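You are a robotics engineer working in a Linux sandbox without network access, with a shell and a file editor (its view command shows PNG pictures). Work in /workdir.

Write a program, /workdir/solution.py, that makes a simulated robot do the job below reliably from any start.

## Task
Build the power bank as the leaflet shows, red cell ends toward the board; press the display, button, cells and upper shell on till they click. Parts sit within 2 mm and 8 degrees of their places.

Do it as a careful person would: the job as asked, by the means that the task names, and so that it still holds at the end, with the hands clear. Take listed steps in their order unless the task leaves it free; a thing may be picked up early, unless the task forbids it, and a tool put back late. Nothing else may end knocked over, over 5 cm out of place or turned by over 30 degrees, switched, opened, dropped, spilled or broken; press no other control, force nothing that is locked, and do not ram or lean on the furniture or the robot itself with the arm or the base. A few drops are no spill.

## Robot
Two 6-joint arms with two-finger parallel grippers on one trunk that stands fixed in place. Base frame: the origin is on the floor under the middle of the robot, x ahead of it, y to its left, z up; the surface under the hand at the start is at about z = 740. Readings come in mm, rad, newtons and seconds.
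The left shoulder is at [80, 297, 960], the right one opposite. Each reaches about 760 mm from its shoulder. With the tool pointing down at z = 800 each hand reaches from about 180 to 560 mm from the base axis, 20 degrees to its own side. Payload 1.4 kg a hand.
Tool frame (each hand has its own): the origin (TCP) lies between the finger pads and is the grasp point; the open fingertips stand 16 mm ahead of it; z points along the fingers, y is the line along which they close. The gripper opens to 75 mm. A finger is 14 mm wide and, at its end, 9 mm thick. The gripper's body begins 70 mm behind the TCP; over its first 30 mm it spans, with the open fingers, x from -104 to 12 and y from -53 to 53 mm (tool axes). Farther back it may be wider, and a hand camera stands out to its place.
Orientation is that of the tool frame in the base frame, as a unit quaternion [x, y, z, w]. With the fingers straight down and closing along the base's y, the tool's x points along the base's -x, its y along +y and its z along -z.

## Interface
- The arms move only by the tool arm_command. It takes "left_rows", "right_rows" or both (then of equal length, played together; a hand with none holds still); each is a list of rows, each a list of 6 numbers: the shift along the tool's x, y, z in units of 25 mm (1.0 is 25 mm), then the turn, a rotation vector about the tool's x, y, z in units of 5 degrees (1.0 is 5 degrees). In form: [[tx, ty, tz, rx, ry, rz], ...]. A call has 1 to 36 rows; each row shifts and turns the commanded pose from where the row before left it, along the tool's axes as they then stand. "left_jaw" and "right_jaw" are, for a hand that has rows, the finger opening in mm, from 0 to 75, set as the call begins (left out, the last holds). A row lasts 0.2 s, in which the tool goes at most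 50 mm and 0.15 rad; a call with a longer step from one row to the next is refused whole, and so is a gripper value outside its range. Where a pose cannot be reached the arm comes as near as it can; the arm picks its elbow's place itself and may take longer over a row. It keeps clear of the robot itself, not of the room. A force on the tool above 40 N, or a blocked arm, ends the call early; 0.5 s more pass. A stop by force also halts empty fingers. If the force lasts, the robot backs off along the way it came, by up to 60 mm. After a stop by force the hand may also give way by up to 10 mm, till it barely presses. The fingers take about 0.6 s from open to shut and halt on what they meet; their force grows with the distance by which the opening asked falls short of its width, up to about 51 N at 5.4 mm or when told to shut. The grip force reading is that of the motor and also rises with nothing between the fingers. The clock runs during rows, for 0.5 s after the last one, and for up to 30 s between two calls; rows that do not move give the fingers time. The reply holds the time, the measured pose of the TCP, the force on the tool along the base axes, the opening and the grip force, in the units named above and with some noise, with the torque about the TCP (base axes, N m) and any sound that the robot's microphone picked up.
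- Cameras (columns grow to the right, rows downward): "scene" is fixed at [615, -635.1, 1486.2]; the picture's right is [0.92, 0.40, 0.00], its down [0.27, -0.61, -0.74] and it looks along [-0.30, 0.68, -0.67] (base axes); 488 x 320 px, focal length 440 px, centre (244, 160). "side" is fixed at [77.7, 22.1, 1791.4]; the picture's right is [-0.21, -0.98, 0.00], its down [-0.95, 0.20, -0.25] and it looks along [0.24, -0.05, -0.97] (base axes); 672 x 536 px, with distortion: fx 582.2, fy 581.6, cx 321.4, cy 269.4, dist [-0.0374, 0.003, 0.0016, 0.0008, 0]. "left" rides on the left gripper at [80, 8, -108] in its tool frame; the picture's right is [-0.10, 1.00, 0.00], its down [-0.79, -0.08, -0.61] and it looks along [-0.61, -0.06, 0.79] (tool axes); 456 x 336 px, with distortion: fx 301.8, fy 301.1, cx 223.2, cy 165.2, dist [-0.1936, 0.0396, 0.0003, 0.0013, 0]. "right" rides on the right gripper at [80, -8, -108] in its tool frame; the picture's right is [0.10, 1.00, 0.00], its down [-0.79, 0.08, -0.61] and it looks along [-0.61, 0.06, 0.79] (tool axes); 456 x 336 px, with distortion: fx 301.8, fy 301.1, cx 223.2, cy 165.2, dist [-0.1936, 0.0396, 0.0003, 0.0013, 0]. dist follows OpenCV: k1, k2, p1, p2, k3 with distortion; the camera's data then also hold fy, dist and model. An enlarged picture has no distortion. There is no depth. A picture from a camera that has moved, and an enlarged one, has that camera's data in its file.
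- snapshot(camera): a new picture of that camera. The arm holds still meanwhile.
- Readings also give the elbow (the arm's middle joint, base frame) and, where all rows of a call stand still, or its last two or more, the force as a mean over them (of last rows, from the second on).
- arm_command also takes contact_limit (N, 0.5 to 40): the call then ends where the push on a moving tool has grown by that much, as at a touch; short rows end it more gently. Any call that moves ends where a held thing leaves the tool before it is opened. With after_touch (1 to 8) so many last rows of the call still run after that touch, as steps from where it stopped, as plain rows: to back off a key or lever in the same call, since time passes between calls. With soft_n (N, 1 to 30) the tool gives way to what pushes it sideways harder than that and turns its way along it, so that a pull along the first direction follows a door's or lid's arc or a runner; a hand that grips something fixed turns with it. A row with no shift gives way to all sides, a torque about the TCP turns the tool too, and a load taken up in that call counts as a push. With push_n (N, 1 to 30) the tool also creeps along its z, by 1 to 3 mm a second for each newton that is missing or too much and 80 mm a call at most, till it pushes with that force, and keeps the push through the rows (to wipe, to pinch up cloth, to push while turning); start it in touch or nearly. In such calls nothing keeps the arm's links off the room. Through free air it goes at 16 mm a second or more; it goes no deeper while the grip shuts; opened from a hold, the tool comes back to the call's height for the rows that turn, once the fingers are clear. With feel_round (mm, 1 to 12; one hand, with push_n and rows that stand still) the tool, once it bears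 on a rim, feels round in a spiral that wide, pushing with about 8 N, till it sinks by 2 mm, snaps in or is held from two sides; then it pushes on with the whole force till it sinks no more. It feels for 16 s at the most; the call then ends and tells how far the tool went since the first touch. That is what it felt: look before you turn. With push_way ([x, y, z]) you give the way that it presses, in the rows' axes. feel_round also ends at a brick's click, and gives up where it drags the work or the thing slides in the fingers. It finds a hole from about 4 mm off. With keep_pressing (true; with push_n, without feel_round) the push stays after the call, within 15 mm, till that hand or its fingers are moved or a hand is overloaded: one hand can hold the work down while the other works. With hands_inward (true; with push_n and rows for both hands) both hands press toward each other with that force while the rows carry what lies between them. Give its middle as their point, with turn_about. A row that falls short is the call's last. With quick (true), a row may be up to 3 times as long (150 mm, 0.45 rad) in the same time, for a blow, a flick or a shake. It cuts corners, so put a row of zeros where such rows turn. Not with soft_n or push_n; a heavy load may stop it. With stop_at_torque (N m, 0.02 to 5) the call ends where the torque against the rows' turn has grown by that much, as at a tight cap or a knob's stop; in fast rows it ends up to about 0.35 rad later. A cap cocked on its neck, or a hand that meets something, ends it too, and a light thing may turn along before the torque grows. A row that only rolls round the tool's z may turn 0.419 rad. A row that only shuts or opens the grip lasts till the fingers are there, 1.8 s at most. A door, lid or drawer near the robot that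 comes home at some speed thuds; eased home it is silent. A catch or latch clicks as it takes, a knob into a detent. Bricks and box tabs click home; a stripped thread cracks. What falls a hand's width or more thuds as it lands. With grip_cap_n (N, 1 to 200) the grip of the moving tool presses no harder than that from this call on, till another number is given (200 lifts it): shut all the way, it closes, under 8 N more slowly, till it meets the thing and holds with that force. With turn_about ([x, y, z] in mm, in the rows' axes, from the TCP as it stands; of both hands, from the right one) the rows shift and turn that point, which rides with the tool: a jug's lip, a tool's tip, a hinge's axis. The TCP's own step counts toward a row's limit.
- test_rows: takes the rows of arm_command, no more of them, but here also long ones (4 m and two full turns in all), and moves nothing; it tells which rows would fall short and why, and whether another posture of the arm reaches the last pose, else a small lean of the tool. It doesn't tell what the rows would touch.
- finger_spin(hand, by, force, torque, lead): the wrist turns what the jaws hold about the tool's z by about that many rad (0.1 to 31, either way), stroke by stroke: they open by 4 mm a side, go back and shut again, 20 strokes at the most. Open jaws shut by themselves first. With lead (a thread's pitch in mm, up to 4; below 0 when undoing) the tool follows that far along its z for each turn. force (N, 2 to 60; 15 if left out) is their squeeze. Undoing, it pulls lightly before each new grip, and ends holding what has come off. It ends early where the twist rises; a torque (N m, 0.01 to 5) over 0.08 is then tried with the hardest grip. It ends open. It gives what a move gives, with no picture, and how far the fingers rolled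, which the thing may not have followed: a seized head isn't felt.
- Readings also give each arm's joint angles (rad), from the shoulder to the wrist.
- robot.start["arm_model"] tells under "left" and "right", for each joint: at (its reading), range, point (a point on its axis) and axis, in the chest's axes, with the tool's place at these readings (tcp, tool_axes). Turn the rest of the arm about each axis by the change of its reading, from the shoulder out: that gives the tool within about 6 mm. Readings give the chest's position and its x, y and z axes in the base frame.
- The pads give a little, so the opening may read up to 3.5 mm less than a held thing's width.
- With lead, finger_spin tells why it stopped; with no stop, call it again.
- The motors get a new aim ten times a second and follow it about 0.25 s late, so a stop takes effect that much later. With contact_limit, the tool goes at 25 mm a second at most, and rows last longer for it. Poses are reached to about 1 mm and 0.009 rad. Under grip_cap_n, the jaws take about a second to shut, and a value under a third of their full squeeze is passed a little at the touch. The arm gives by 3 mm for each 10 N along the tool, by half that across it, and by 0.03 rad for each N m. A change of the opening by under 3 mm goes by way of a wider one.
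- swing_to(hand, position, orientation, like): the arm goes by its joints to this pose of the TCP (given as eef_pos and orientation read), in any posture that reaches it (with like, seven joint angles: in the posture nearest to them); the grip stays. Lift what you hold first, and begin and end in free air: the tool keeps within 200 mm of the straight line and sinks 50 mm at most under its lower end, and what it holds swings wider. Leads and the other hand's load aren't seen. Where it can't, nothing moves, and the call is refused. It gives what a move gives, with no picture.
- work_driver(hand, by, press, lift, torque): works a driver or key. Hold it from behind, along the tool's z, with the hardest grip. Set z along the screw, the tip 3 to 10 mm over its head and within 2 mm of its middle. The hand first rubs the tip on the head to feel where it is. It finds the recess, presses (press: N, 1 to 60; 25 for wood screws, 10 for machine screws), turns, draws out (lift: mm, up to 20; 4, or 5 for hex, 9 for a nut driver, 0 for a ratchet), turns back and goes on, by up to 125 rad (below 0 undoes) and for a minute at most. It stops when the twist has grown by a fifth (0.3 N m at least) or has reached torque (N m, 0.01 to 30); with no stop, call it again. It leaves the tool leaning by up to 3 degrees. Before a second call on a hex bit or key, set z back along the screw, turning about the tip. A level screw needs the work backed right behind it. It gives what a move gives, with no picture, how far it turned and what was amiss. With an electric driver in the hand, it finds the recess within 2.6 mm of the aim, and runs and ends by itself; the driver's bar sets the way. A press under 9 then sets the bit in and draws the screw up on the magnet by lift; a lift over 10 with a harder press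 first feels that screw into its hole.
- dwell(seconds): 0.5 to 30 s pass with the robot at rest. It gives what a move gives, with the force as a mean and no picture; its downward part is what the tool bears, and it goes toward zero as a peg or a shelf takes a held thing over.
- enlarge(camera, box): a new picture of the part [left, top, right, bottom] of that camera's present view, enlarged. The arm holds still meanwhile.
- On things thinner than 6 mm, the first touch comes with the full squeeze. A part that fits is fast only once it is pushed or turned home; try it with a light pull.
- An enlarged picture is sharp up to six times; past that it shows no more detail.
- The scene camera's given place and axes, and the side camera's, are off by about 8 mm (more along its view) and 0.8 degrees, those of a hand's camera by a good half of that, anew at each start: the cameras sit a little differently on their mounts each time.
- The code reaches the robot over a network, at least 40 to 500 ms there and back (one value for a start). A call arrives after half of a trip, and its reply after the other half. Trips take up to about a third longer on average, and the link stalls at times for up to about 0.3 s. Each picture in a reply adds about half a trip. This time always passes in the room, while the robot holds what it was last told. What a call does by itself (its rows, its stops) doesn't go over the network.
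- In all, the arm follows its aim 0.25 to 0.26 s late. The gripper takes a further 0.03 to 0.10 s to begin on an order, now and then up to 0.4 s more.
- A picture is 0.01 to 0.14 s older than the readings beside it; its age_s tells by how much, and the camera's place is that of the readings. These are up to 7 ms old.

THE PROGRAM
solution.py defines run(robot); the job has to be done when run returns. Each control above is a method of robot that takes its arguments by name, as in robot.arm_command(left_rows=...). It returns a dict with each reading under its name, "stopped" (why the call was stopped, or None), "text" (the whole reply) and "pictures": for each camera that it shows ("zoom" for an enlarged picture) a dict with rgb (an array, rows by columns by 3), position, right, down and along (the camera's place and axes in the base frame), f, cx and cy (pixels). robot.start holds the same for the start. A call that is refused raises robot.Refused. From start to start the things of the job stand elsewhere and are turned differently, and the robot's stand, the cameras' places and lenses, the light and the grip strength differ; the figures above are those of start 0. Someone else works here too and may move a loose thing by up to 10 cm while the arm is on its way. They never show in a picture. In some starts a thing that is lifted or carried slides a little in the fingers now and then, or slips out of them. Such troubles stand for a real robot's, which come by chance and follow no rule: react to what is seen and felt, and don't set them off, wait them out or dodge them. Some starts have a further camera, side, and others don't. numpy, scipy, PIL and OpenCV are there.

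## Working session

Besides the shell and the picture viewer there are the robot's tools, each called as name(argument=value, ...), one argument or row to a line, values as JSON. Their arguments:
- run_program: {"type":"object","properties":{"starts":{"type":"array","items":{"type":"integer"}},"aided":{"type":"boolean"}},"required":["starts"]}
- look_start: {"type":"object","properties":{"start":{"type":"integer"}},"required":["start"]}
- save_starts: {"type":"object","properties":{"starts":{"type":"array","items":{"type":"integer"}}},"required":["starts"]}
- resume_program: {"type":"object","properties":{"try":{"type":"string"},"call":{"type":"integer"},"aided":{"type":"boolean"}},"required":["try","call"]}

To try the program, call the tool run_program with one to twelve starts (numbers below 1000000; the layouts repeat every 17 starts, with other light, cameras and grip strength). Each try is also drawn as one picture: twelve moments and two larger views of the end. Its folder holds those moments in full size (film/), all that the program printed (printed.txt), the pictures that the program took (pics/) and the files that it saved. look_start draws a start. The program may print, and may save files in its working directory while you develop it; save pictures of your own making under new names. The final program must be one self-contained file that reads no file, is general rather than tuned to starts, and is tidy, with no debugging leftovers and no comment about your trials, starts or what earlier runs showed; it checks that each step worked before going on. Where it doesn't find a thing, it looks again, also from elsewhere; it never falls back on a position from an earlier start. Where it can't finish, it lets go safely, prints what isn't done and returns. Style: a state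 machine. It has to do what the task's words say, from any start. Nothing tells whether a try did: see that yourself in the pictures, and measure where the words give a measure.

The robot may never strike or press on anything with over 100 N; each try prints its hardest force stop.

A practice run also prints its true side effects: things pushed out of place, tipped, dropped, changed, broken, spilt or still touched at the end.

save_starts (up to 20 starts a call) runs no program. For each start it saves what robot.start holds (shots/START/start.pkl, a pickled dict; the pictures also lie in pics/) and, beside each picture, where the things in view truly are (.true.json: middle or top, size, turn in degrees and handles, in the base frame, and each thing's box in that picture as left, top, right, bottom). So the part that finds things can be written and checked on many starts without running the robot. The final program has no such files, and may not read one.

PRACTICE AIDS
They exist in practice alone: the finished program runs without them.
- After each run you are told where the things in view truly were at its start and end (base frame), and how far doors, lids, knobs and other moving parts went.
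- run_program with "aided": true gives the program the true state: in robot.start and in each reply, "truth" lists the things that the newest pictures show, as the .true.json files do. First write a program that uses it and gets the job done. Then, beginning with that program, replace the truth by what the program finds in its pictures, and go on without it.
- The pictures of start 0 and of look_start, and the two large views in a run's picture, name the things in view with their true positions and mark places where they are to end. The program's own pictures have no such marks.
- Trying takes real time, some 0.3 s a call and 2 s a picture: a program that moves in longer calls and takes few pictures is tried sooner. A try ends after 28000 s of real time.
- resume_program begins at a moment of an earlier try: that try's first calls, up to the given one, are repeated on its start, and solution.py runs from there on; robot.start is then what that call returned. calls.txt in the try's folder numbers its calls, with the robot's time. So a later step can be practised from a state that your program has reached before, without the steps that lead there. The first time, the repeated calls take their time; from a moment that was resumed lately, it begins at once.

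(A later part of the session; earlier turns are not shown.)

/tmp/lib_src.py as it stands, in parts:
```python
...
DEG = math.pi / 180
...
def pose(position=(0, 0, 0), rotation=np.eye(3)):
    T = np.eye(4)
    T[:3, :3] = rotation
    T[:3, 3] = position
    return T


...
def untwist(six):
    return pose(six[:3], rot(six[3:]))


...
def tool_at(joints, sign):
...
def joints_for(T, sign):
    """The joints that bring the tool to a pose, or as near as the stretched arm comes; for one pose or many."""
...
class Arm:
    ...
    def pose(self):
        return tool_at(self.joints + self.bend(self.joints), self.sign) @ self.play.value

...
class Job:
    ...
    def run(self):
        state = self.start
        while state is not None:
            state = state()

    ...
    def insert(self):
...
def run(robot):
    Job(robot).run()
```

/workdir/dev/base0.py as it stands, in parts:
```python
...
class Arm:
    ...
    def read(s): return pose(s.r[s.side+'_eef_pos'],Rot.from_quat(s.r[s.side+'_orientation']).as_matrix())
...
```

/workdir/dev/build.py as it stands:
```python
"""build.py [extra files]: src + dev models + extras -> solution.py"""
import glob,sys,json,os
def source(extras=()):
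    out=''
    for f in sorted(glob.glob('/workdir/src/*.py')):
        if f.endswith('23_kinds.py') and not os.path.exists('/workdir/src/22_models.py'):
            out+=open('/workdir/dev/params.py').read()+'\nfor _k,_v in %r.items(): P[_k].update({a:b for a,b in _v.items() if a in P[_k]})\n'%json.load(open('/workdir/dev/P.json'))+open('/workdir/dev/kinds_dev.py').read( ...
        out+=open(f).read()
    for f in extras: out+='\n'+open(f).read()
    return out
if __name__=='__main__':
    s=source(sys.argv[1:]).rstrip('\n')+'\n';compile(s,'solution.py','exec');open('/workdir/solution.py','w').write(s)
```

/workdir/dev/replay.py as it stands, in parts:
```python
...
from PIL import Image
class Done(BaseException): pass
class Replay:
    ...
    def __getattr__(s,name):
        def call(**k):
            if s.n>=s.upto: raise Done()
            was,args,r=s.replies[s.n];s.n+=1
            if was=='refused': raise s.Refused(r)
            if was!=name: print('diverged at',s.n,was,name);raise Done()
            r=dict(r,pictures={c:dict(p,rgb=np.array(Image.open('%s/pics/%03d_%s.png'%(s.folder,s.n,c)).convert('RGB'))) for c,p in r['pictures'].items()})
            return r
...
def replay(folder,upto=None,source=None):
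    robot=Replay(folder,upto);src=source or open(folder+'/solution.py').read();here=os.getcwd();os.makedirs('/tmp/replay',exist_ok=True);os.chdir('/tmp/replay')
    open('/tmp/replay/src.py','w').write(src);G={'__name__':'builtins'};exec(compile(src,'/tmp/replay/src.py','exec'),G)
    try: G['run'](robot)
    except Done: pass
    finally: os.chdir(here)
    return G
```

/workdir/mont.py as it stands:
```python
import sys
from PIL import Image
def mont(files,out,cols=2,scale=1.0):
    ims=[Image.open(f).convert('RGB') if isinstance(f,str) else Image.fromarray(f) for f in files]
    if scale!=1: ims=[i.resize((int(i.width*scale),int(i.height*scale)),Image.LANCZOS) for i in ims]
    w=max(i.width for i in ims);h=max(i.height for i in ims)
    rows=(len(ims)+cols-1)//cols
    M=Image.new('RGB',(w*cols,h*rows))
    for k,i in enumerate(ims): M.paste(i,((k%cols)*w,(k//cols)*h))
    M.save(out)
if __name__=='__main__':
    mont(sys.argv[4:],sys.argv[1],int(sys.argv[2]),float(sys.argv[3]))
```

```bash
cd /workdir && grep -v "  see.*True" runs/016_start14/notes.txt | cut -c1-170 | head -230
```

```text
44 move torch right 1 True 2.00
48 align 0 0.78 [0.4 0.7 1.8 | 0.2 -0.1 -0.3]
50 at grip [0.8 0.7 -0.4 | 0.2 0.0 -0.1]
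51 width 7.70
53 in hand True [-0.6 0.0 -0.5 | -0.1 -0.1 0.0]
59 align 0 1.53 [-1.6 0.1 4.2 | 0.1 0.2 0.0]
62 align 1 0.36 [0.2 -0.3 4.7 | -0.1 -0.3 0.2]
62 aligned True in hand [-0.5 0.1 -0.8 | -0.1 -0.0 -0.0]
65 down [0.0 -0.1 3.7 | 0.5 0.3 -0.0] force [-0.1, 0.5, 2.6]
67 rose [0.5 -0.6 -5.8 | 0.4 0.4 0.0]
70 INSPECT torch True True [-85.5 -1.1 4.2 | 0.5 1.3 -0.3]
70 move contact bar right 1 True 2.00
74 align 0 3.96 [4.1 2.1 -0.7 | 4.7 -0.8 0.2]
76 align 1 0.88 [-0.1 -1.9 -2.2 | -4.2 1.5 -0.8]
78 at grip [-1.6 -1.1 1.0 | -4.2 1.5 -1.0]
79 width 4.00
81   see contact bar False 0.42 22 [-0.9 0.6 0.3 | -3.4 1.3 1.2]
81 in hand False [1.6 -0.0 -0.9 | 0.0 -1.5 0.0]
87 align 0 3.93 [1.7 3.3 3.9 | -0.1 0.5 -0.1]
90 align 1 1.65 [1.3 -0.7 0.4 | 0.3 0.2 0.1]
93 align 2 1.83 [-0.8 1.3 -1.4 | -0.4 -0.4 0.0]
96 align 3 2.13 [1.1 -1.5 1.7 | 0.3 0.4 -0.1]
99 align 4 1.38 [-0.3 1.2 -1.2 | -0.2 -0.0 0.0]
102 align 5 0.16 [-0.1 -0.0 0.2 | -0.0 -0.1 0.2]
102 aligned True in hand [-0.5 0.1 -1.3 | -0.3 -0.6 0.1]
105 down [-0.3 0.7 1.3 | 0.2 0.0 -0.1] force [-0.1, -1.2, 3.2]
107 rose [1.1 -0.5 -5.1 | 0.2 0.3 -0.2]
110 INSPECT contact bar True True [-9.4 -0.0 2.0 | -0.4 0.3 0.1]
110 move board left 0 True 2.00
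116 align 0 1.62 [0.8 -1.4 0.1 | 0.2 -0.2 0.1]
118 align 1 0.43 [0.0 -0.4 1.9 | 0.3 -0.3 0.1]
120 at grip [0.7 -0.5 -1.6 | 0.2 -0.3 0.0]
121 width 12.90
123 in hand True [-0.2 -0.0 -0.0 | -0.3 0.5 -0.1]
129 align 0 1.94 [1.8 -0.5 2.0 | -0.3 0.4 0.0]
132 align 1 2.00 [-1.8 -0.4 -0.6 | 0.2 -0.4 0.0]
135 align 2 1.05 [0.7 0.7 0.7 | -0.0 0.1 0.2]
138 align 3 0.36 [-0.0 0.3 -1.3 | -0.2 -0.1 0.0]
138 aligned True in hand [-0.1 -0.0 -0.2 | -0.4 0.4 -0.2]
141 down [-0.0 0.4 4.1 | 0.0 0.1 -0.0] force [1.4, -0.6, 2.9]
143 rose [0.0 0.1 -2.3 | -0.1 -0.0 -0.0]
146 INSPECT board True True [76.5 0.0 5.4 | -0.1 1.0 -0.0]
146 move display right 1 True 2.00
151 align 0 2.65 [-0.1 -1.7 0.4 | 3.7 -0.2 -0.3]
153 align 1 1.40 [0.4 -0.9 -0.9 | 1.4 -0.4 0.2]
155 align 2 1.91 [1.4 1.1 0.7 | 0.3 0.5 0.1]
157 align 3 1.54 [-0.8 -1.1 0.6 | 0.2 -1.2 -0.2]
159 at grip [-1.0 -0.7 -4.7 | 0.3 -1.3 -0.1]
160 width 10.20
162 in hand True [0.0 -0.0 3.1 | -2.1 0.1 0.0]
168 align 0 4.62 [4.1 2.0 -3.0 | -0.0 -0.0 -0.1]
171 align 1 0.96 [-0.8 0.1 -0.0 | 0.2 -0.3 0.2]
174 align 2 0.54 [0.5 -0.3 -0.1 | 0.0 -0.2 0.2]
174 aligned True in hand [1.5 -0.0 1.7 | -1.3 -1.0 0.1]
177 down [-0.1 0.7 0.5 | 0.1 -0.1 -0.2] force [0.4, -0.3, 2.7]
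179 rose [0.7 -0.1 -4.8 | 0.0 0.3 -0.0]
182 INSPECT display True True [69.6 -5.6 5.2 | 2.3 -0.5 -0.3]
184 align 0 2.43 [-1.9 -1.3 0.7 | 0.3 -0.2 -0.0]
185 align 1 1.69 [1.6 -0.1 0.6 | 0.1 0.3 -0.1]
186 align 2 1.26 [-1.0 0.5 -0.8 | -0.3 -0.4 0.1]
187 align 3 0.69 [0.0 -0.6 0.2 | 0.3 0.4 -0.0]
189   reply None ['heard: snap']
189 press 3 moved [-0.3, 0.3, -2.0] [-0.1, -0.8, 5.8] ['heard: snap']
193 INSPECT display True True [69.5 -7.3 7.2 | 4.1 -0.7 -0.3]
193 move button left 1 True 2.00
198 align 0 1.89 [-1.8 -0.2 -2.7 | 0.5 -0.1 -0.1]
200 align 1 0.45 [-0.5 0.0 -0.1 | 0.0 0.2 -0.1]
202 at grip [-0.3 -0.6 -0.6 | 0.1 0.1 -0.0]
203 width 7.40
205 in hand True [0.6 0.0 0.1 | -0.3 -0.1 0.0]
211 align 0 1.65 [1.2 1.1 2.0 | -0.3 -0.3 0.3]
214 align 1 0.64 [-0.1 0.5 0.6 | -0.3 0.0 0.0]
217 align 2 0.84 [-0.3 -0.8 0.4 | -0.1 0.0 0.0]
220 align 3 1.38 [-0.6 -1.1 -0.3 | 0.3 -0.1 -0.1]
223 align 4 0.61 [0.2 0.6 0.2 | 0.0 -0.2 0.2]
223 aligned True in hand [1.0 0.0 -0.3 | -0.4 -0.4 -0.0]
226 down [0.4 0.1 2.9 | 0.2 0.1 -0.2] force [-0.2, -0.7, 3.8]
228 rose [-0.4 0.5 -3.2 | -0.2 0.2 -0.1]
231 INSPECT button True True [69.0 12.6 12.2 | 0.7 -0.3 -0.3]
233 align 0 1.03 [-0.8 -0.8 0.4 | -0.3 0.2 -0.3]
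234 align 1 1.18 [0.5 -1.0 -0.2 | 0.4 -0.2 0.4]
235 align 2 0.48 [0.4 -0.1 0.1 | -0.2 0.2 -0.2]
237 press 3 moved [0.6, 0.3, 2.2] [-0.6, -0.6, 2.4] []
238 press 6 moved [0.4, -0.2, 2.3] [-0.9, 1.0, 3.1] []
239   reply None ['heard: snap']
239 press 9 moved [-0.6, -0.1, 4.0] [-0.7, 1.1, 5.0] ['heard: snap']
243 INSPECT button True True [68.9 12.4 12.0 | 3.2 0.5 -0.3]
243 move cell left 0 True 2.06
247 align 0 3.05 [-0.5 -3.0 -9.3 | 0.1 0.3 0.1]
249 align 1 0.49 [-0.1 0.5 0.3 | 0.1 -0.0 -0.3]
251 at grip [-0.0 1.9 -0.7 | 0.0 -0.0 -0.2]
252 width 17.20
254 in hand True [0.1 -0.1 1.3 | 0.4 0.6 -0.1]
261 align 0 6.33 [6.1 0.4 5.1 | -0.3 0.6 0.0]
264 align 1 1.79 [1.5 -0.9 0.2 | -0.5 -0.2 0.2]
267 align 2 1.12 [-1.0 -0.0 -0.1 | -0.5 -0.2 -0.1]
270 align 3 0.63 [-0.5 -0.3 0.8 | -0.4 0.1 0.1]
270 aligned True in hand [-0.1 -0.0 2.0 | 0.1 0.1 -0.3]
273 down [2.2 0.5 6.7 | 0.7 -0.1 -0.1] force [0.6, -1.0, 1.1]
275 rose [-1.9 1.5 -8.6 | -0.0 -0.4 -0.1]
278 INSPECT cell True True [-43.1 -11.0 7.0 | 0.5 -1.1 0.3]
280 align 0 0.71 [-0.7 0.2 -2.4 | 0.1 0.1 -0.1]
282   reply None ['heard: snap']
282 press 3 moved [-2.2, 0.4, -3.6] [0.1, -1.2, 7.3] ['heard: snap']
286 INSPECT cell True True [-42.9 -11.3 7.2 | 0.5 -2.3 0.8]
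286 move cell right 1 True 2.07
291 align 0 3.82 [2.9 -2.3 -1.6 | -0.0 0.6 0.0]
293 align 1 1.07 [-0.1 -1.0 -0.8 | 0.2 0.3 0.3]
295 at grip [-1.2 0.4 -0.7 | -0.0 -0.1 0.2]
296 width 17.40
298 in hand True [-0.1 0.0 -1.4 | -0.1 -0.5 0.4]
304 align 0 5.46 [-5.5 0.2 3.6 | 0.1 0.1 -0.1]
307   see lower shell False 0.50 164 [-3.2 0.3 0.9 | 1.2 0.2 -0.0]
307 aligned False in hand [-0.2 0.0 -1.1 | -0.2 -0.6 0.6]
310 down [-2.2 0.4 12.2 | -0.3 0.3 -0.1] force [0.0, 1.1, 6.9]
312 rose [-0.1 -0.2 -2.1 | 0.0 -0.0 -0.0]
314   see lower shell False 0.05 27 [-1.0 -3.9 -0.0 | 0.2 -0.6 1.9]
315   see cell False 0.13 18 [-0.1 9.1 -0.6 | -0.0 0.0 2.0]
315 INSPECT cell False False [-47.7 12.5 23.5 | -0.1 0.3 -0.0]
317 align 0 0.77 [-0.6 -0.2 -1.7 | 0.1 -0.3 -0.1]
319 press 3 moved [-0.9, -1.0, 2.1] [-0.4, -0.4, 1.2] []
320 press 6 moved [-2.0, -1.4, 5.4] [0.8, -0.2, 3.2] []
321 press 9 moved [-1.8, -1.2, 8.7] [0.8, 0.4, 1.7] []
322   reply None ['heard: snap']
322 press 12 moved [-2.5, -1.8, 10.4] [1.2, 1.7, 4.6] ['heard: snap']
325   see lower shell False 0.03 16 [-1.6 -3.0 -0.1 | 0.0 -0.7 0.6]
326   see cell False 0.39 41 [0.2 -13.0 0.4 | -0.1 0.8 3.1]
326 INSPECT cell False False [-47.7 12.5 23.5 | -0.1 0.3 -0.0]
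326 move cell left 0 True 3.80
331 align 0 5.05 [4.2 -2.4 -6.1 | 0.5 0.8 -0.3]
333 align 1 0.38 [0.4 -0.0 -0.5 | 0.0 -0.1 -0.0]
335 at grip [1.4 0.8 -0.1 | -0.2 -0.2 0.1]
336 width 17.40
338 in hand True [-0.6 -0.0 -0.8 | 0.2 0.9 -0.1]
341   see lower shell False 0.20 61 [-1.1 10.5 1.4 | -1.4 -3.4 2.4]
341 no shell
345   see lower shell False 0.02 5 [-4.7 -0.1 -0.8 | 0.0 -0.4 -0.1]
345 aligned False in hand [-0.7 0.0 -0.6 | -0.1 0.6 -0.1]
348 down [-0.4 13.8 11.0 | 2.1 3.9 -1.8] force [-1.2, 1.1, 5.5]
350 rose [-0.7 -0.2 -0.6 | -0.0 -0.1 0.1]
353   see cell False 0.34 45 [-2.6 6.6 -4.5 | -0.0 7.5 1.5]
353 INSPECT cell True False [25.0 2.5 22.9 | 1.5 4.1 -1.9]
355 align 0 8.63 [3.2 7.9 5.3 | -0.4 0.2 0.2]
356 align 1 1.58 [-0.1 -1.6 -0.2 | 0.0 -0.1 0.2]
357 align 2 0.49 [-0.5 -0.1 0.1 | -0.2 0.1 -0.0]
359 press 3 moved [0.3, 0.3, 2.8] [-0.6, -0.3, 1.5] []
360 press 6 moved [-0.1, 0.4, 6.1] [0.3, -2.5, 2.3] []
361 press 9 moved [-0.8, 0.6, 8.2] [-0.5, -1.1, 2.0] []
362 press 12 moved [-0.9, 0.6, 10.1] [0.1, 0.1, 2.3] []
363 press 15 moved [-0.3, 0.4, 11.3] [1.0, -1.1, 3.8] []
364   reply None ['heard: snap']
364 press 18 moved [-1.3, 1.0, 11.4] [0.6, -0.4, 7.0] ['heard: snap']
368 INSPECT cell True True [28.5 10.9 9.2 | 1.5 -0.3 -0.0]
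368 move cell left 44 False 7.13
372 align 0 4.20 [-0.9 -3.8 -2.5 | 0.8 0.6 -0.2]
374 align 1 2.43 [2.6 -0.8 -0.3 | 0.1 0.8 0.0]
376 align 2 2.03 [-2.7 -0.1 -0.0 | 0.0 -0.5 -0.0]
378 align 3 0.34 [-0.3 -0.2 0.0 | 0.2 -0.0 -0.1]
380 at grip [-0.7 -0.5 -0.5 | 0.1 0.2 -0.1]
381 width 17.50
383 in hand True [-0.5 0.0 0.2 | -0.2 -0.4 -0.0]
390 set aside True [-1.9 -1.0 0.0 | -0.0 0.0 0.2]
390 move cell right 1 True 2.00
395 align 0 3.06 [2.9 0.8 -3.3 | 0.3 0.4 0.2]
397 align 1 1.33 [-1.3 -0.4 -1.0 | 0.1 0.0 -0.4]
399 at grip [-1.1 -0.3 0.2 | 0.1 -0.0 -0.4]
400 width 17.60
402 in hand True [0.9 0.0 -0.8 | -0.2 -0.1 0.5]
408 align 0 2.01 [-1.7 -0.1 1.2 | 0.9 -0.6 -0.4]
411 align 1 2.34 [1.9 1.3 0.3 | -0.2 -0.0 -0.1]
414 align 2 1.33 [-1.0 -0.4 0.6 | 0.2 -0.2 0.4]
417 align 3 1.09 [0.2 -1.0 0.4 | 0.1 -0.2 -0.1]
420 align 4 1.27 [-1.1 -0.3 0.1 | 0.3 -0.3 0.0]
423 align 5 0.71 [0.5 0.3 0.5 | -0.3 -0.0 -0.1]
423 aligned True in hand [0.9 0.0 -0.8 | -0.5 -0.3 0.5]
426 down [0.5 -0.0 19.5 | -0.1 0.2 0.0] force [-1.1, -0.2, 8.1]
428 rose [0.3 -0.5 -2.7 | -0.2 0.2 0.2]
430   see lower shell False 0.47 218 [0.3 -0.4 0.9 | 0.3 1.1 -0.4]
431 INSPECT cell False True [29.3 11.9 17.5 | -0.4 -1.4 0.1]
433 align 0 0.83 [0.9 0.4 -1.0 | 0.7 -0.1 0.1]
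435 press 3 moved [-0.4, -0.3, 1.7] [-0.9, -0.5, 2.8] []
436 press 6 moved [-0.4, -0.4, 1.7] [-1.2, -1.5, 4.0] []
437 press 9 moved [-0.7, -0.7, 1.7] [-0.3, -0.8, 6.1] []
438 press 12 moved [-1.0, -1.1, 1.8] [-1.2, -0.7, 6.7] []
439 press 15 moved [-0.8, -0.9, 2.5] [-1.6, -0.9, 9.2] []
440 press 18 moved [-0.5, -1.0, 2.4] [-1.4, -2.0, 10.3] []
441 press 21 moved [-0.6, -1.2, 2.5] [-1.6, -0.5, 12.0] []
445 INSPECT cell True True [28.9 12.2 15.3 | -0.4 -1.9 0.5]
445 move upper shell left 0 True 2.00
450 align 0 3.71 [0.0 -3.5 -2.4 | 0.9 -0.7 -0.2]
452 align 1 1.24 [1.2 -0.5 1.3 | 0.1 -0.3 0.1]
454 at grip [1.0 -0.3 -2.1 | -0.0 -0.1 0.0]
455 width 48.30
457 in hand True [-1.4 -0.0 2.1 | -0.0 0.5 -0.0]
462 align 0 4.91 [-1.3 4.1 4.0 | 0.3 0.1 0.4]
464 align 1 1.02 [0.7 0.3 -0.3 | 0.3 0.0 0.2]
466 align 0 1.99 [1.1 0.9 -0.2 | -0.1 -0.1 -0.4]
468 align 1 1.99 [-0.0 -1.6 0.1 | 0.0 -0.2 0.2]
470 align 2 2.14 [1.2 1.3 -0.7 | -0.1 0.3 0.2]
472 align 3 1.22 [-0.4 0.2 1.0 | 0.1 -0.2 -0.5]
474 align 4 0.54 [0.0 -0.6 0.3 | -0.1 0.0 0.0]
474 aligned True in hand [-1.4 -0.0 2.1 | -0.0 0.5 -0.1]
476 down [-0.4 -0.7 5.2 | 0.1 0.1 0.1] force [0.6, 0.0, 3.4]
478 rose [-1.5 0.0 -3.7 | -0.1 -0.1 0.2]
480   see lower shell False 0.16 76 [-3.7 2.6 -0.7 | -0.5 -0.4 0.1]
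481 INSPECT upper shell False True [-1.6 -0.1 13.2 | 2.6 0.0 0.2]
483 align 0 0.99 [-0.9 0.3 -1.7 | -0.2 -0.3 0.0]
485 press 3 moved [0.1, 0.0, -0.1] [-0.2, 0.5, 4.2] []
486 press 6 moved [0.5, -0.1, 0.6] [-0.5, 1.1, 5.3] []
487 press 9 moved [1.2, -0.3, 0.9] [-1.0, 2.1, 8.2] []
488 press 12 moved [0.7, -0.2, 1.0] [-1.5, 1.5, 8.7] []
489 press 15 moved [1.1, -0.3, 1.7] [-0.7, 1.2, 9.1] []
490 press 18 moved [1.1, -0.3, 1.7] [-0.8, 1.9, 12.0] []
491 press 21 moved [0.9, -0.2, 1.7] [-1.5, 1.7, 12.2] []
494   see lower shell False 0.16 80 [-0.9 2.3 0.0 | 0.0 0.1 0.3]
495 INSPECT upper shell False True [-1.7 -0.2 13.9 | 2.8 0.1 -0.1]
496 left offsets [10.0, 7.0, -10.0, 11.0, 7.0, 28.0] sag [14.6, -9.9, 28.0, -31.0]
496 right offsets [33.0, -26.0, 30.0, -49.0, 43.0, -56.0] sag [21.8, 2.0, 26.2, -12.9]
496 real time 708.50
```

View /workdir/runs/016_start14/film.png

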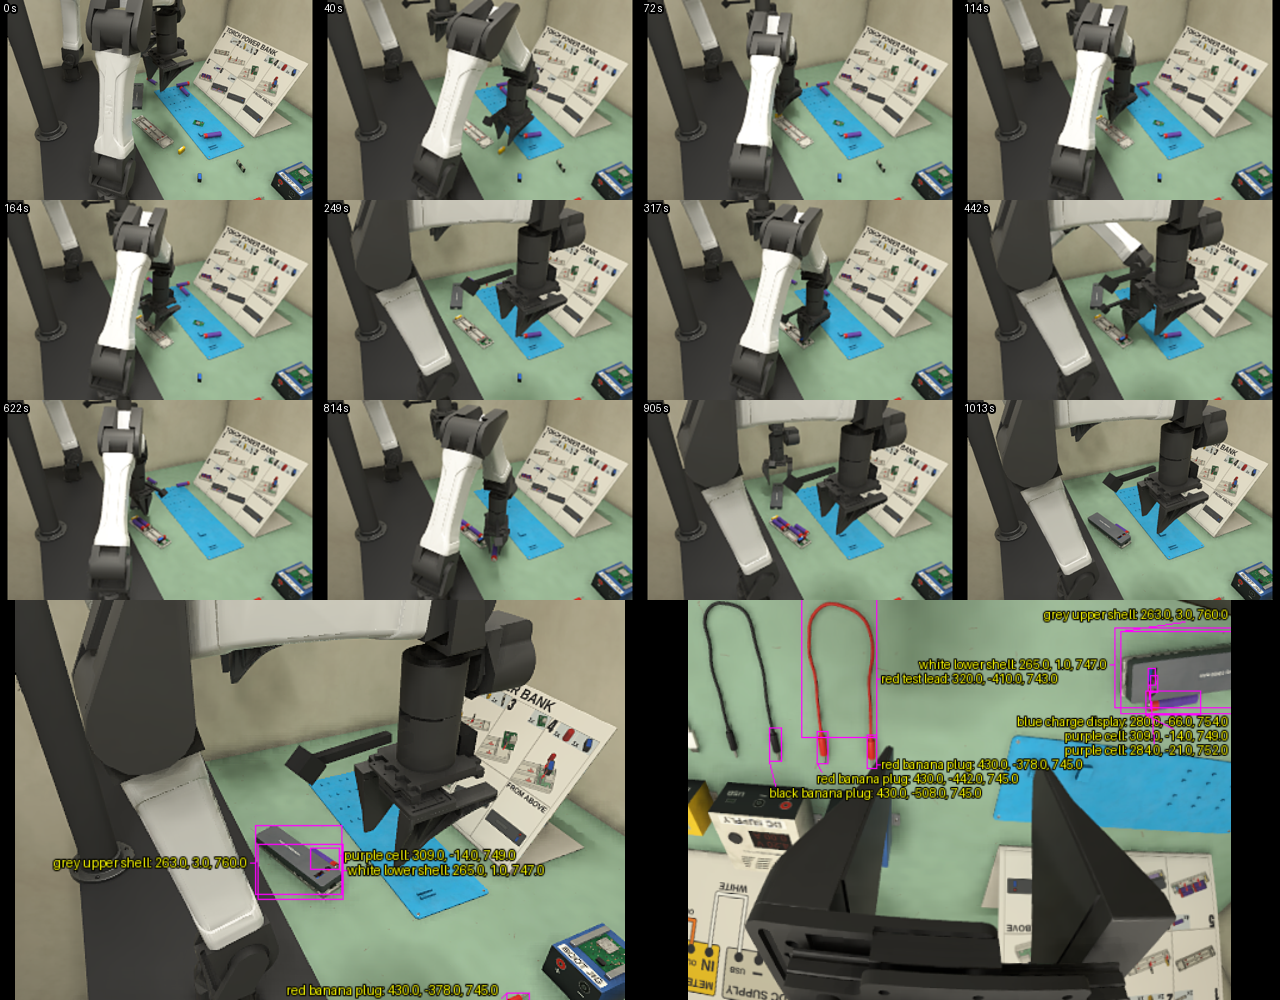

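```bash
cd /workdir
cat > dev/ov.py <<'E'
import sys,glob;sys.path.insert(0,'/workdir')
from mont import mont
import os
for f in glob.glob('/workdir/tmp/*'):os.remove(f)
d=glob.glob('/workdir/runs/%s'%sys.argv[1])[0]
fs=[f for c in sys.argv[2:] for f in (sorted(glob.glob('%s/m%03d_*'%(d,int(c)))) or glob.glob('%s/pics/%03d_*.png'%(d,int(c))))]
mont(fs,'/workdir/tmp/a.png',min(4,len(fs)),1)
E
python3 dev/ov.py '016*' 61 62 69 70 101 137 145 146 193 243 269 270 285 286 306 307
```

```text
(no output)
```

View /workdir/tmp/a.png

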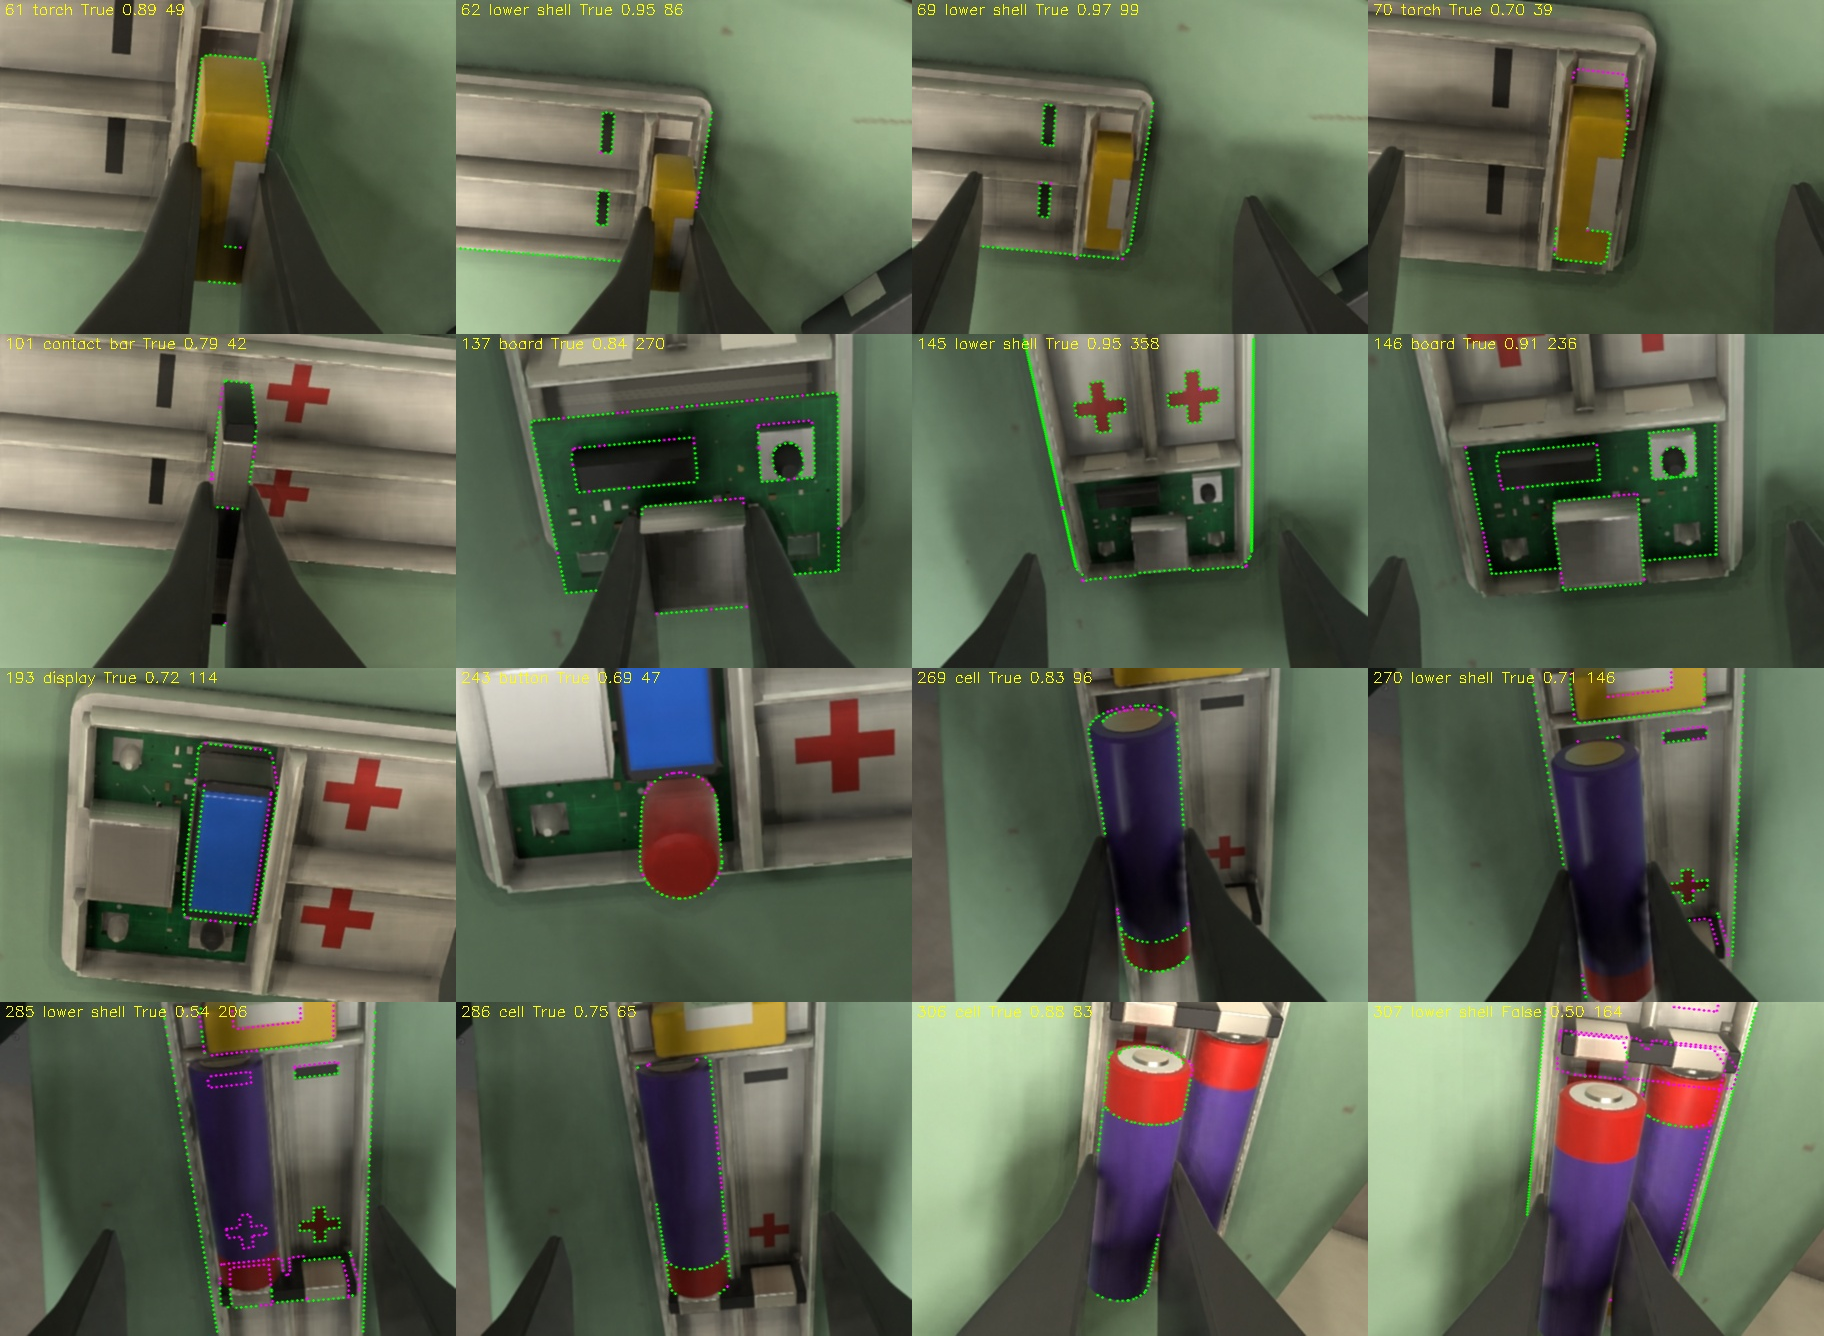

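```bash
cd /workdir && cat > dev/cmds.py <<'E'
def commands(folder):
    """per call: (number,name,side,args,command pose,read joints,reply)"""
    start,R=pickle.load(open(folder+'/replies.pkl','rb'));C={};out=[]
    for n,(name,k,r) in enumerate(R,1):
        if name=='swing_to': side=k['hand'];C[side]=pose(k['position'],Rotation.from_quat(k['orientation']).as_matrix())
        elif name=='arm_command':
            side='left' if 'left_rows' in k else 'right'
            for row in k[side+'_rows']: C[side]=C[side]@untwist(np.array(row)*np.repeat([25,5*DEG],3))
        else: continue
        sg=1 if side=='left' else -1;a=r[side+'_joint angles']
        out.append((n,name,side,k,C[side],np.array([-sg*a[0],a[1],a[3],a[4],sg*(math.pi/2-a[5]),-sg*a[6]]),r))
    return out
E
python3 - <<'E'
exec(open('dev/lib.py').read());exec(open('dev/cmds.py').read())
for n,name,side,k,C,q,r in commands('runs/016_start14'):
    sg=1 if side=='left' else -1
    if name=='arm_command' and (80<n<110 or 125<n<145 or 183<n<190 or 405<n<430):
        qc=joints_for(C,sg);print(n,side[0],len(k[side+'_rows']),'cmd',(qc*1000).round().astype(int),'lag',((qc-q)*1000).round().astype(int),'xyz',(tool_at(q,sg)[:3,3]-C[:3,3]).round(1))
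E
```

```text
82 r 21 cmd [ 853  716 1541  948  -60  674] lag [  5 -22 -11  14   2  11] xyz [ -1.5  -4.2 -10.3]
85 r 26 cmd [ 859  759 1602  848  -49  679] lag [ 0  5 -5 10  2  2] xyz [0.6 0.9 0.3]
88 r 26 cmd [ 853  744 1608  851  -42  675] lag [ 0  4 -6  6  0  0] xyz [-0.1 -0.1  0.2]
91 r 26 cmd [ 852  744 1606  847  -44  672] lag [-1 11 -8 13  2 -3] xyz [0.8 2.2 1.9]
94 r 26 cmd [ 851  750 1602  854  -43  671] lag [ -1   6 -12  11   1  -1] xyz [-0.8  0.1 -0.2]
97 r 26 cmd [ 852  745 1603  850  -43  674] lag [ -1  10 -11  12   3  -1] xyz [-0.3  1.   1.1]
100 r 26 cmd [ 852  745 1606  848  -41  673] lag [  0  12 -17  17   1  -4] xyz [-0.3  0.3  0.6]
103 r 9 cmd [ 852  782 1621  797  -41  673] lag [ -1  11 -14  17   1  -4] xyz [-0.2  1.1  0.6]
106 r 1 cmd [ 852  782 1621  797  -41  673] lag [  0  11 -14  15   1  -4] xyz [-0.2  0.5  0.7]
107 r 6 cmd [ 852  738 1595  840  -41  673] lag [ -1 -25 -32  35   1  -2] xyz [ -5.7  -5.3 -15.6]
108 r 1 cmd [ 852  727 1584  870  -40  671] lag [ -1 -23 -36  37   2  -4] xyz [ -6.1  -5.5 -15.8]
127 l 26 cmd [-1055  1059  1050  1019    -7   235] lag [ 1 17 -6 -9  4  1] xyz [-0.3  0.9  6.4]
130 l 26 cmd [-1053  1057  1043  1021     1   236] lag [-1 17 -4 -5 -1  0] xyz [ 0.5 -0.7  6.9]
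133 l 26 cmd [-1053  1057  1047  1023    -4   236] lag [ -1  19 -11   0  -1  -3] xyz [ 0.3 -0.1  6.1]
136 l 26 cmd [-1053  1056  1046  1024    -3   233] lag [ 1 21 -8 -2  2 -1] xyz [ 0.4 -0.8  7.8]
139 l 9 cmd [-1053  1083  1065   978    -3   233] lag [  1  22   0 -15   2  -1] xyz [ 0.4 -0.7 10.4]
142 l 1 cmd [-1053  1083  1065   978    -3   233] lag [ -1  22   0 -13  -1  -1] xyz [ 1.  -0.9 10.3]
143 l 6 cmd [-1053  1045  1037  1019    -3   233] lag [ -1 -11 -28  24   0  -1] xyz [ -2.    4.7 -11.5]
144 l 1 cmd [-1051  1036  1023  1042    -2   233] lag [  0 -15 -26  19   0  -3] xyz [ -2.9   5.4 -12.6]
184 r 26 cmd [ 703  637 1834  744  -19  525] lag [-2  7  0  2  0  0] xyz [1.  1.4 1.9]
185 r 26 cmd [ 706  632 1838  745  -25  528] lag [-3  5 -3  1  1 -1] xyz [-0.6  0.9  1.2]
186 r 26 cmd [ 705  631 1836  744  -24  528] lag [-2 11 -7  9  2 -1] xyz [0.3 1.6 2. ]
187 r 26 cmd [ 705  635 1833  749  -23  527] lag [-2  3  2 -3  0  0] xyz [0.1 0.7 1.5]
188 r 5 cmd [ 705  652 1839  727  -23  527] lag [ -2  11   6 -11   0   0] xyz [0.8 1.3 4.6]
189 r 2 cmd [ 705  659 1841  717  -23  527] lag [ -4  15   7 -18   0   0] xyz [0.2 1.6 6.4]
406 r 26 cmd [ 931  722 1688  831  -87 -885] lag [-6 10  0 -5  2 -4] xyz [-1.4  2.   3.6]
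409 r 26 cmd [ 927  733 1667  861  -87 -883] lag [ -5   9   0 -10   2   0] xyz [-2.   0.4  3.4]
412 r 26 cmd [ 930  737 1657  863  -86 -879] lag [ -5   6   2  -8   3 -10] xyz [-2.2  1.4  2.9]
415 r 26 cmd [ 929  736 1657  867  -85 -884] lag [-3  5  4 -7  1 -3] xyz [-0.5  1.4  2.9]
418 r 26 cmd [ 931  737 1655  871  -84 -881] lag [-4  9 -3  2  2 -7] xyz [-1.1  2.   2.5]
421 r 26 cmd [ 930  739 1652  877  -84 -883] lag [-4  6 -1 -4  5 -5] xyz [-2.   1.3  2.1]
424 r 9 cmd [ 930  773 1665  831  -84 -883] lag [ -4  36  12 -43   5  -5] xyz [-1.4  2.  16. ]
427 r 1 cmd [ 930  773 1665  831  -84 -883] lag [ -4  21   2 -14   5  -3] xyz [-1.1  2.3  7.8]
428 r 6 cmd [ 930  730 1638  875  -84 -883] lag [ -2 -22 -13  13   5  -5] xyz [ -4.8  -3.7 -10.3]
429 r 1 cmd [ 927  710 1623  910  -85 -883] lag [ -3 -23 -21  16   4  -3] xyz [ -6.   -5.3 -12. ]
```

```bash
cd /workdir && rm -f tmp/*; python3 - <<'E'
exec(open('dev/lib.py').read())
L=pickle.load(open('runs/007_start14/log.pkl','rb'))
E=[e for e in L if e[0]=='pic' and 'lower' in e[2] and e[3]['f']>300]
print([(e[2],round(e[3]['f'])) for e in E])
ims=[e[3]['rgb'] for e in E][:8]+[np.array(Image.open('runs/016_start14/pics/%03d_zoom.png'%n).convert('RGB')) for n in (109,110,181,368)]
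mont(ims,'tmp/a.png',4,1)
E
```

```text
[('white lower shell/0', 1011), ('white lower shell/0', 1004), ('white lower shell/0', 1010), ('white lower shell/0', 1003), ('white lower shell/1', 1015), ('white lower shell/1', 1012), ('white lower shell/1', 1004), ('white lower shell/1', 1011), ('white lower shell/1', 1014), ('white lower shell/2', 1012), ('white lower shell/2', 1012), ('white lower shell/2', 996), ('white lower shell/2', 1011), ('white lower shell/2', 1003)]Traceback (most recent call last):
  File "<stdin>", line 5, in <module>
    fp = builtins.open(filename, "rb")
FileNotFoundError: [Errno 2] No such file or directory: 'runs/016_start14/pics/109_zoom.png'
```

```bash
cd /workdir && ls runs/016_start14/pics/*.png | wc -l; ls runs/016_start14/pics | tail -4; ls runs/016_start14/pics/*.png | sed 's/.*\///;s/_zoom.png//' | tr '\n' ' ' | cut -c1-900; du -sh runs/016_start14; ls runs/016_start14/m*.jpg | wc -l
```

```text
234
547_zoom.json
547_zoom.png
548_zoom.json
548_zoom.png
000_left.png 000_right.png 000_scene.png 000_side.png 005 006 007 008 009 010 011 012 013 014 015 018 019 020 021 022 023 024 026 027 029 033 034 035 036 037 038 039 042 043 044 045 046 047 049 052 055 061 063 064 067 068 071 072 074 075 080 081 084 087 090 096 099 100 103 104 107 108 111 112 114 116 118 119 122 123 125 126 131 132 137 139 142 147 150 151 153 154 157 158 160 161 164 165 167 168 172 173 177 179 182 184 186 192 194 195 198 199 201 202 204 205 208 209 213 214 225 227 230 232 235 240 242 243 245 246 249 250 252 253 255 256 259 260 262 263 267 268 280 281 284 286 288 293 297 298 300 301 303 304 306 307 310 311 313 314 318 319 326 327 331 333 335 340 343 344 346 347 349 350 352 353 357 358 369 370 373 375 378 383 386 387 389 390 392 393 398 399 413 414 417 419 421 423 425 430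 433 438 441 443 445 451 453 454 456 457 459 460 462 463 465 466 469 470 472 473 475 476 480 481 494 49
56M	runs/016_start14
222
```

```bash
cd /workdir && python3 - <<'E'
s=open('dev/replay.py').read()
s=s.replace("class Done","""def picfiles(folder):
    start,R=pickle.load(open(folder+'/replies.pkl','rb'));fs=sorted((f for f in glob.glob(folder+'/pics/*.png') if not os.path.basename(f).startswith('000')),key=lambda f:int(os.path.basename(f).split('_')[0]))
    return dict(zip([n for n,x in enumerate(R,1) if x[0] in('enlarge','snapshot')],fs))
class Done""").replace("s.n=0;","s.n=0;s.files=picfiles(s.folder);").replace("'%s/pics/%03d_%s.png'%(s.folder,s.n,c)","s.files[s.n]")
open('dev/replay.py','w').write(s)
s=open('dev/ov.py').read()
s=s.replace("fs=[f","from replay import picfiles\nfs=[f").replace("glob.glob('%s/pics/%03d_*.png'%(d,int(c)))","[picfiles(d)[int(c)]]")
open('dev/ov.py','w').write(s)
E
rm -f tmp/*; python3 - <<'E'
exec(open('dev/lib.py').read())
from replay import picfiles
F=picfiles('runs/016_start14')
L=pickle.load(open('runs/007_start14/log.pkl','rb'))
E=[e for e in L if e[0]=='pic' and 'lower' in e[2] and e[3]['f']>300]
ims=[E[i][3]['rgb'] for i in(0,1,2,4,5,7,9,12)]+[F[n] for n in (109,181,368,495)]
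mont(ims,'tmp/a.png',4,1)
E
```

```text
(no output)
```

View /workdir/tmp/a.png

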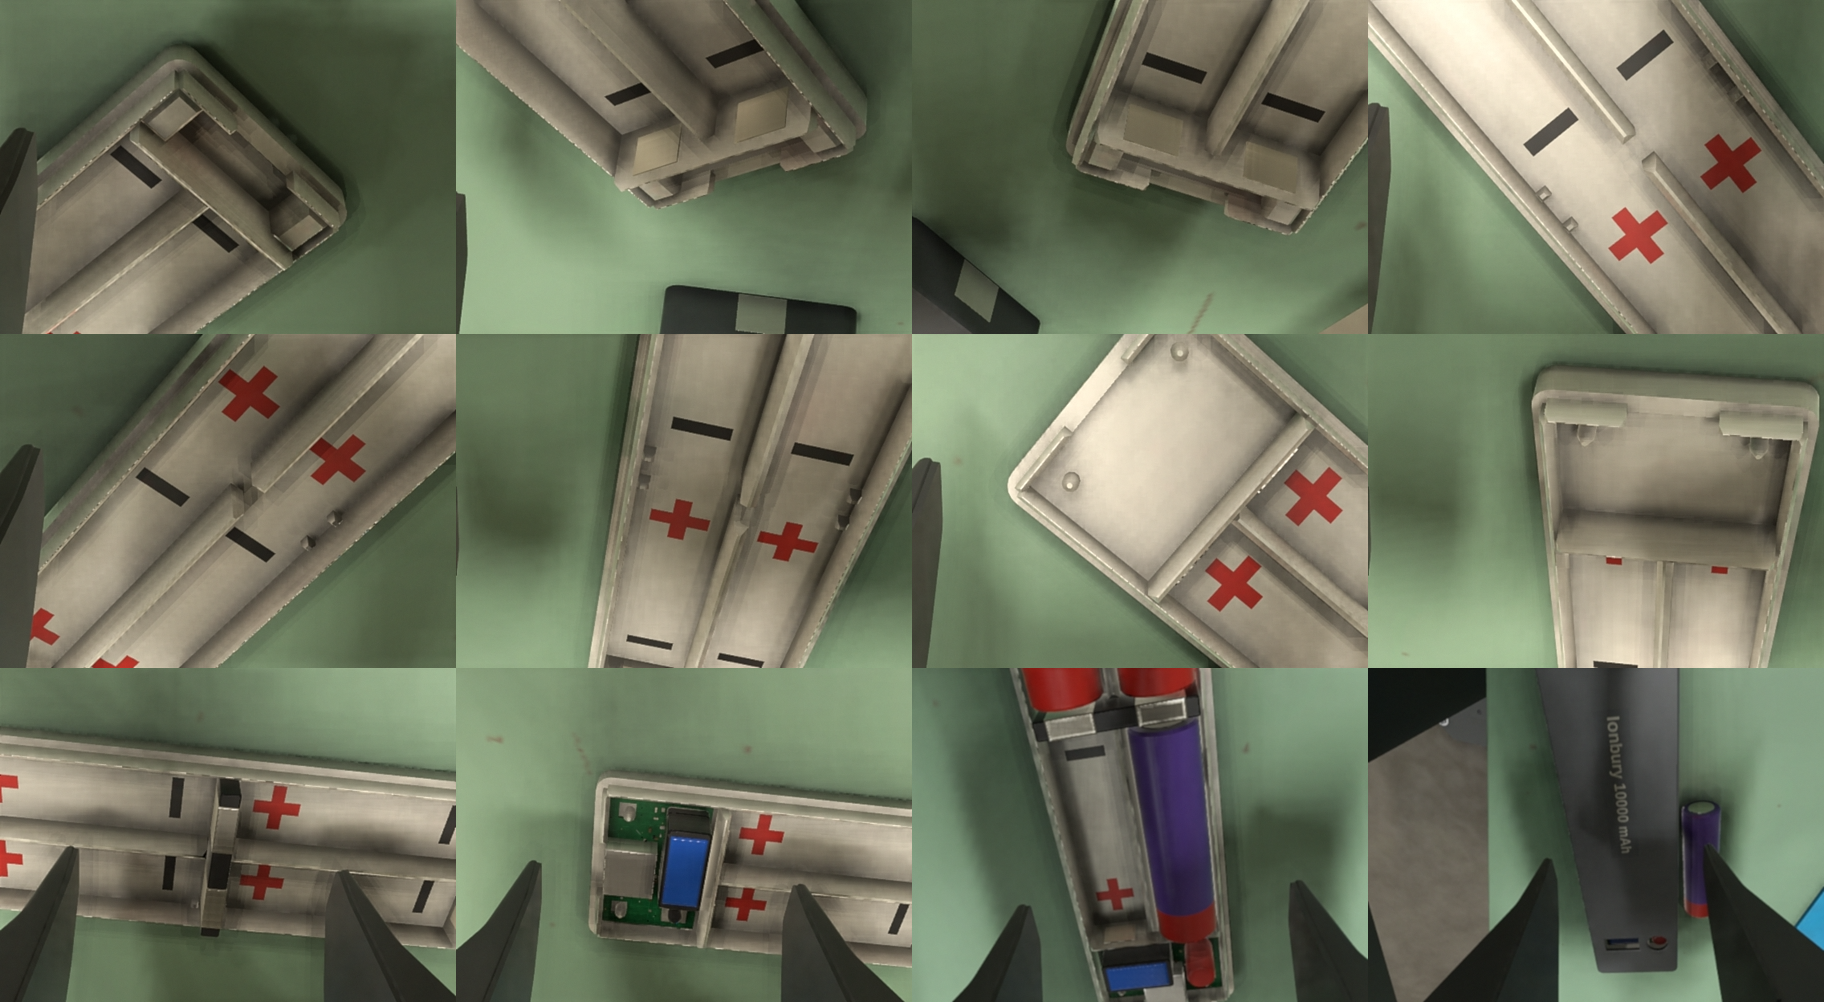

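```bash
cd /workdir && python3 - <<'E'
import sys,cProfile,pstats;sys.path.insert(0,'dev')
from replay import replay
cProfile.run("G=replay('runs/016_start14',250)",'/tmp/prof')
pstats.Stats('/tmp/prof').sort_stats('cumtime').print_stats(28)
E
tail -3 /tmp/replay/notes.txt; grep "^243 INS" /tmp/replay/notes.txt
```

```text
diverged at 159 arm_command enlarge
Mon Dec 21 07:57:24 2026    /tmp/prof

         7607185 function calls (7593720 primitive calls) in 42.439 seconds

   Ordered by: cumulative time
   List reduced from 2189 to 28 due to restriction <28>

   ncalls  tottime  percall  cumtime  percall filename:lineno(function)
    289/1    0.014    0.000   42.443   42.443 {built-in method builtins.exec}
        1    0.000    0.000   42.443   42.443 <string>:1(<module>)
        1    0.001    0.001   42.443   42.443 /workdir/dev/replay.py:21(replay)
        1    0.000    0.000   40.012   40.012 /tmp/replay/src.py:1535(run)
        1    0.000    0.000   39.972   39.972 /tmp/replay/src.py:1269(run)
       85    0.014    0.000   25.053    0.295 /tmp/replay/src.py:1527(measure)
       85    0.014    0.000   22.820    0.268 /tmp/replay/src.py:956(measure)
        3    0.001    0.000   18.004    6.001 /tmp/replay/src.py:1417(insert)
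        7    0.002    0.000   13.713    1.959 /tmp/replay/src.py:1295(align)
       38    0.002    0.000   12.010    0.316 /tmp/replay/src.py:1288(see)
      414    0.330    0.001   11.945    0.029 /tmp/replay/src.py:634(slopes)
        1    0.001    0.001   10.003   10.003 /tmp/replay/src.py:1324(survey)
       12    0.000    0.000    9.604    0.800 /tmp/replay/src.py:1434(<lambda>)
      105    0.063    0.001    9.377    0.089 /tmp/replay/src.py:659(observe)
       88    0.002    0.000    9.201    0.105 /tmp/replay/src.py:936(take_in)
       18    0.001    0.000    8.274    0.460 /tmp/replay/src.py:1291(see_shell)
    12462    0.079    0.000    8.036    0.001 /tmp/replay/src.py:939(<lambda>)
        6    0.004    0.001    7.445    1.241 /tmp/replay/src.py:1543(spot_things)
      530    0.455    0.001    7.225    0.014 /tmp/replay/src.py:473(find_outline)
       89    0.003    0.000    6.758    0.076 /tmp/replay/src.py:1524(fit_shape)
       89    0.189    0.002    6.754    0.076 /tmp/replay/src.py:549(fit_shape)
        4    0.001    0.000    6.380    1.595 /tmp/replay/src.py:1357(pick)
      568    0.296    0.001    6.148    0.011 /tmp/replay/src.py:448(render)
    16711    0.093    0.000    6.080    0.000 /tmp/replay/src.py:51(twist)
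        4    0.000    0.000    5.579    1.395 /tmp/replay/src.py:1557(choose)
        4    0.000    0.000    5.578    1.395 /tmp/replay/src.py:1338(choose)
    17857    1.686    0.000    5.559    0.000 /tmp/replay/src.py:24(rotvec)
     6734    3.024    0.000    5.355    0.001 /tmp/replay/src.py:154(cast)


158 left offsets [12.0, 12.0, -22.0, 19.0, 12.0, 29.0] sag [14.2, 1.4, 8.1, 0.5]
158 right offsets [31.0, -21.0, 22.0, -42.0, 41.0, -58.0] sag [18.2, 7.0, 18.8, -6.9]
158 real time 39.98
```

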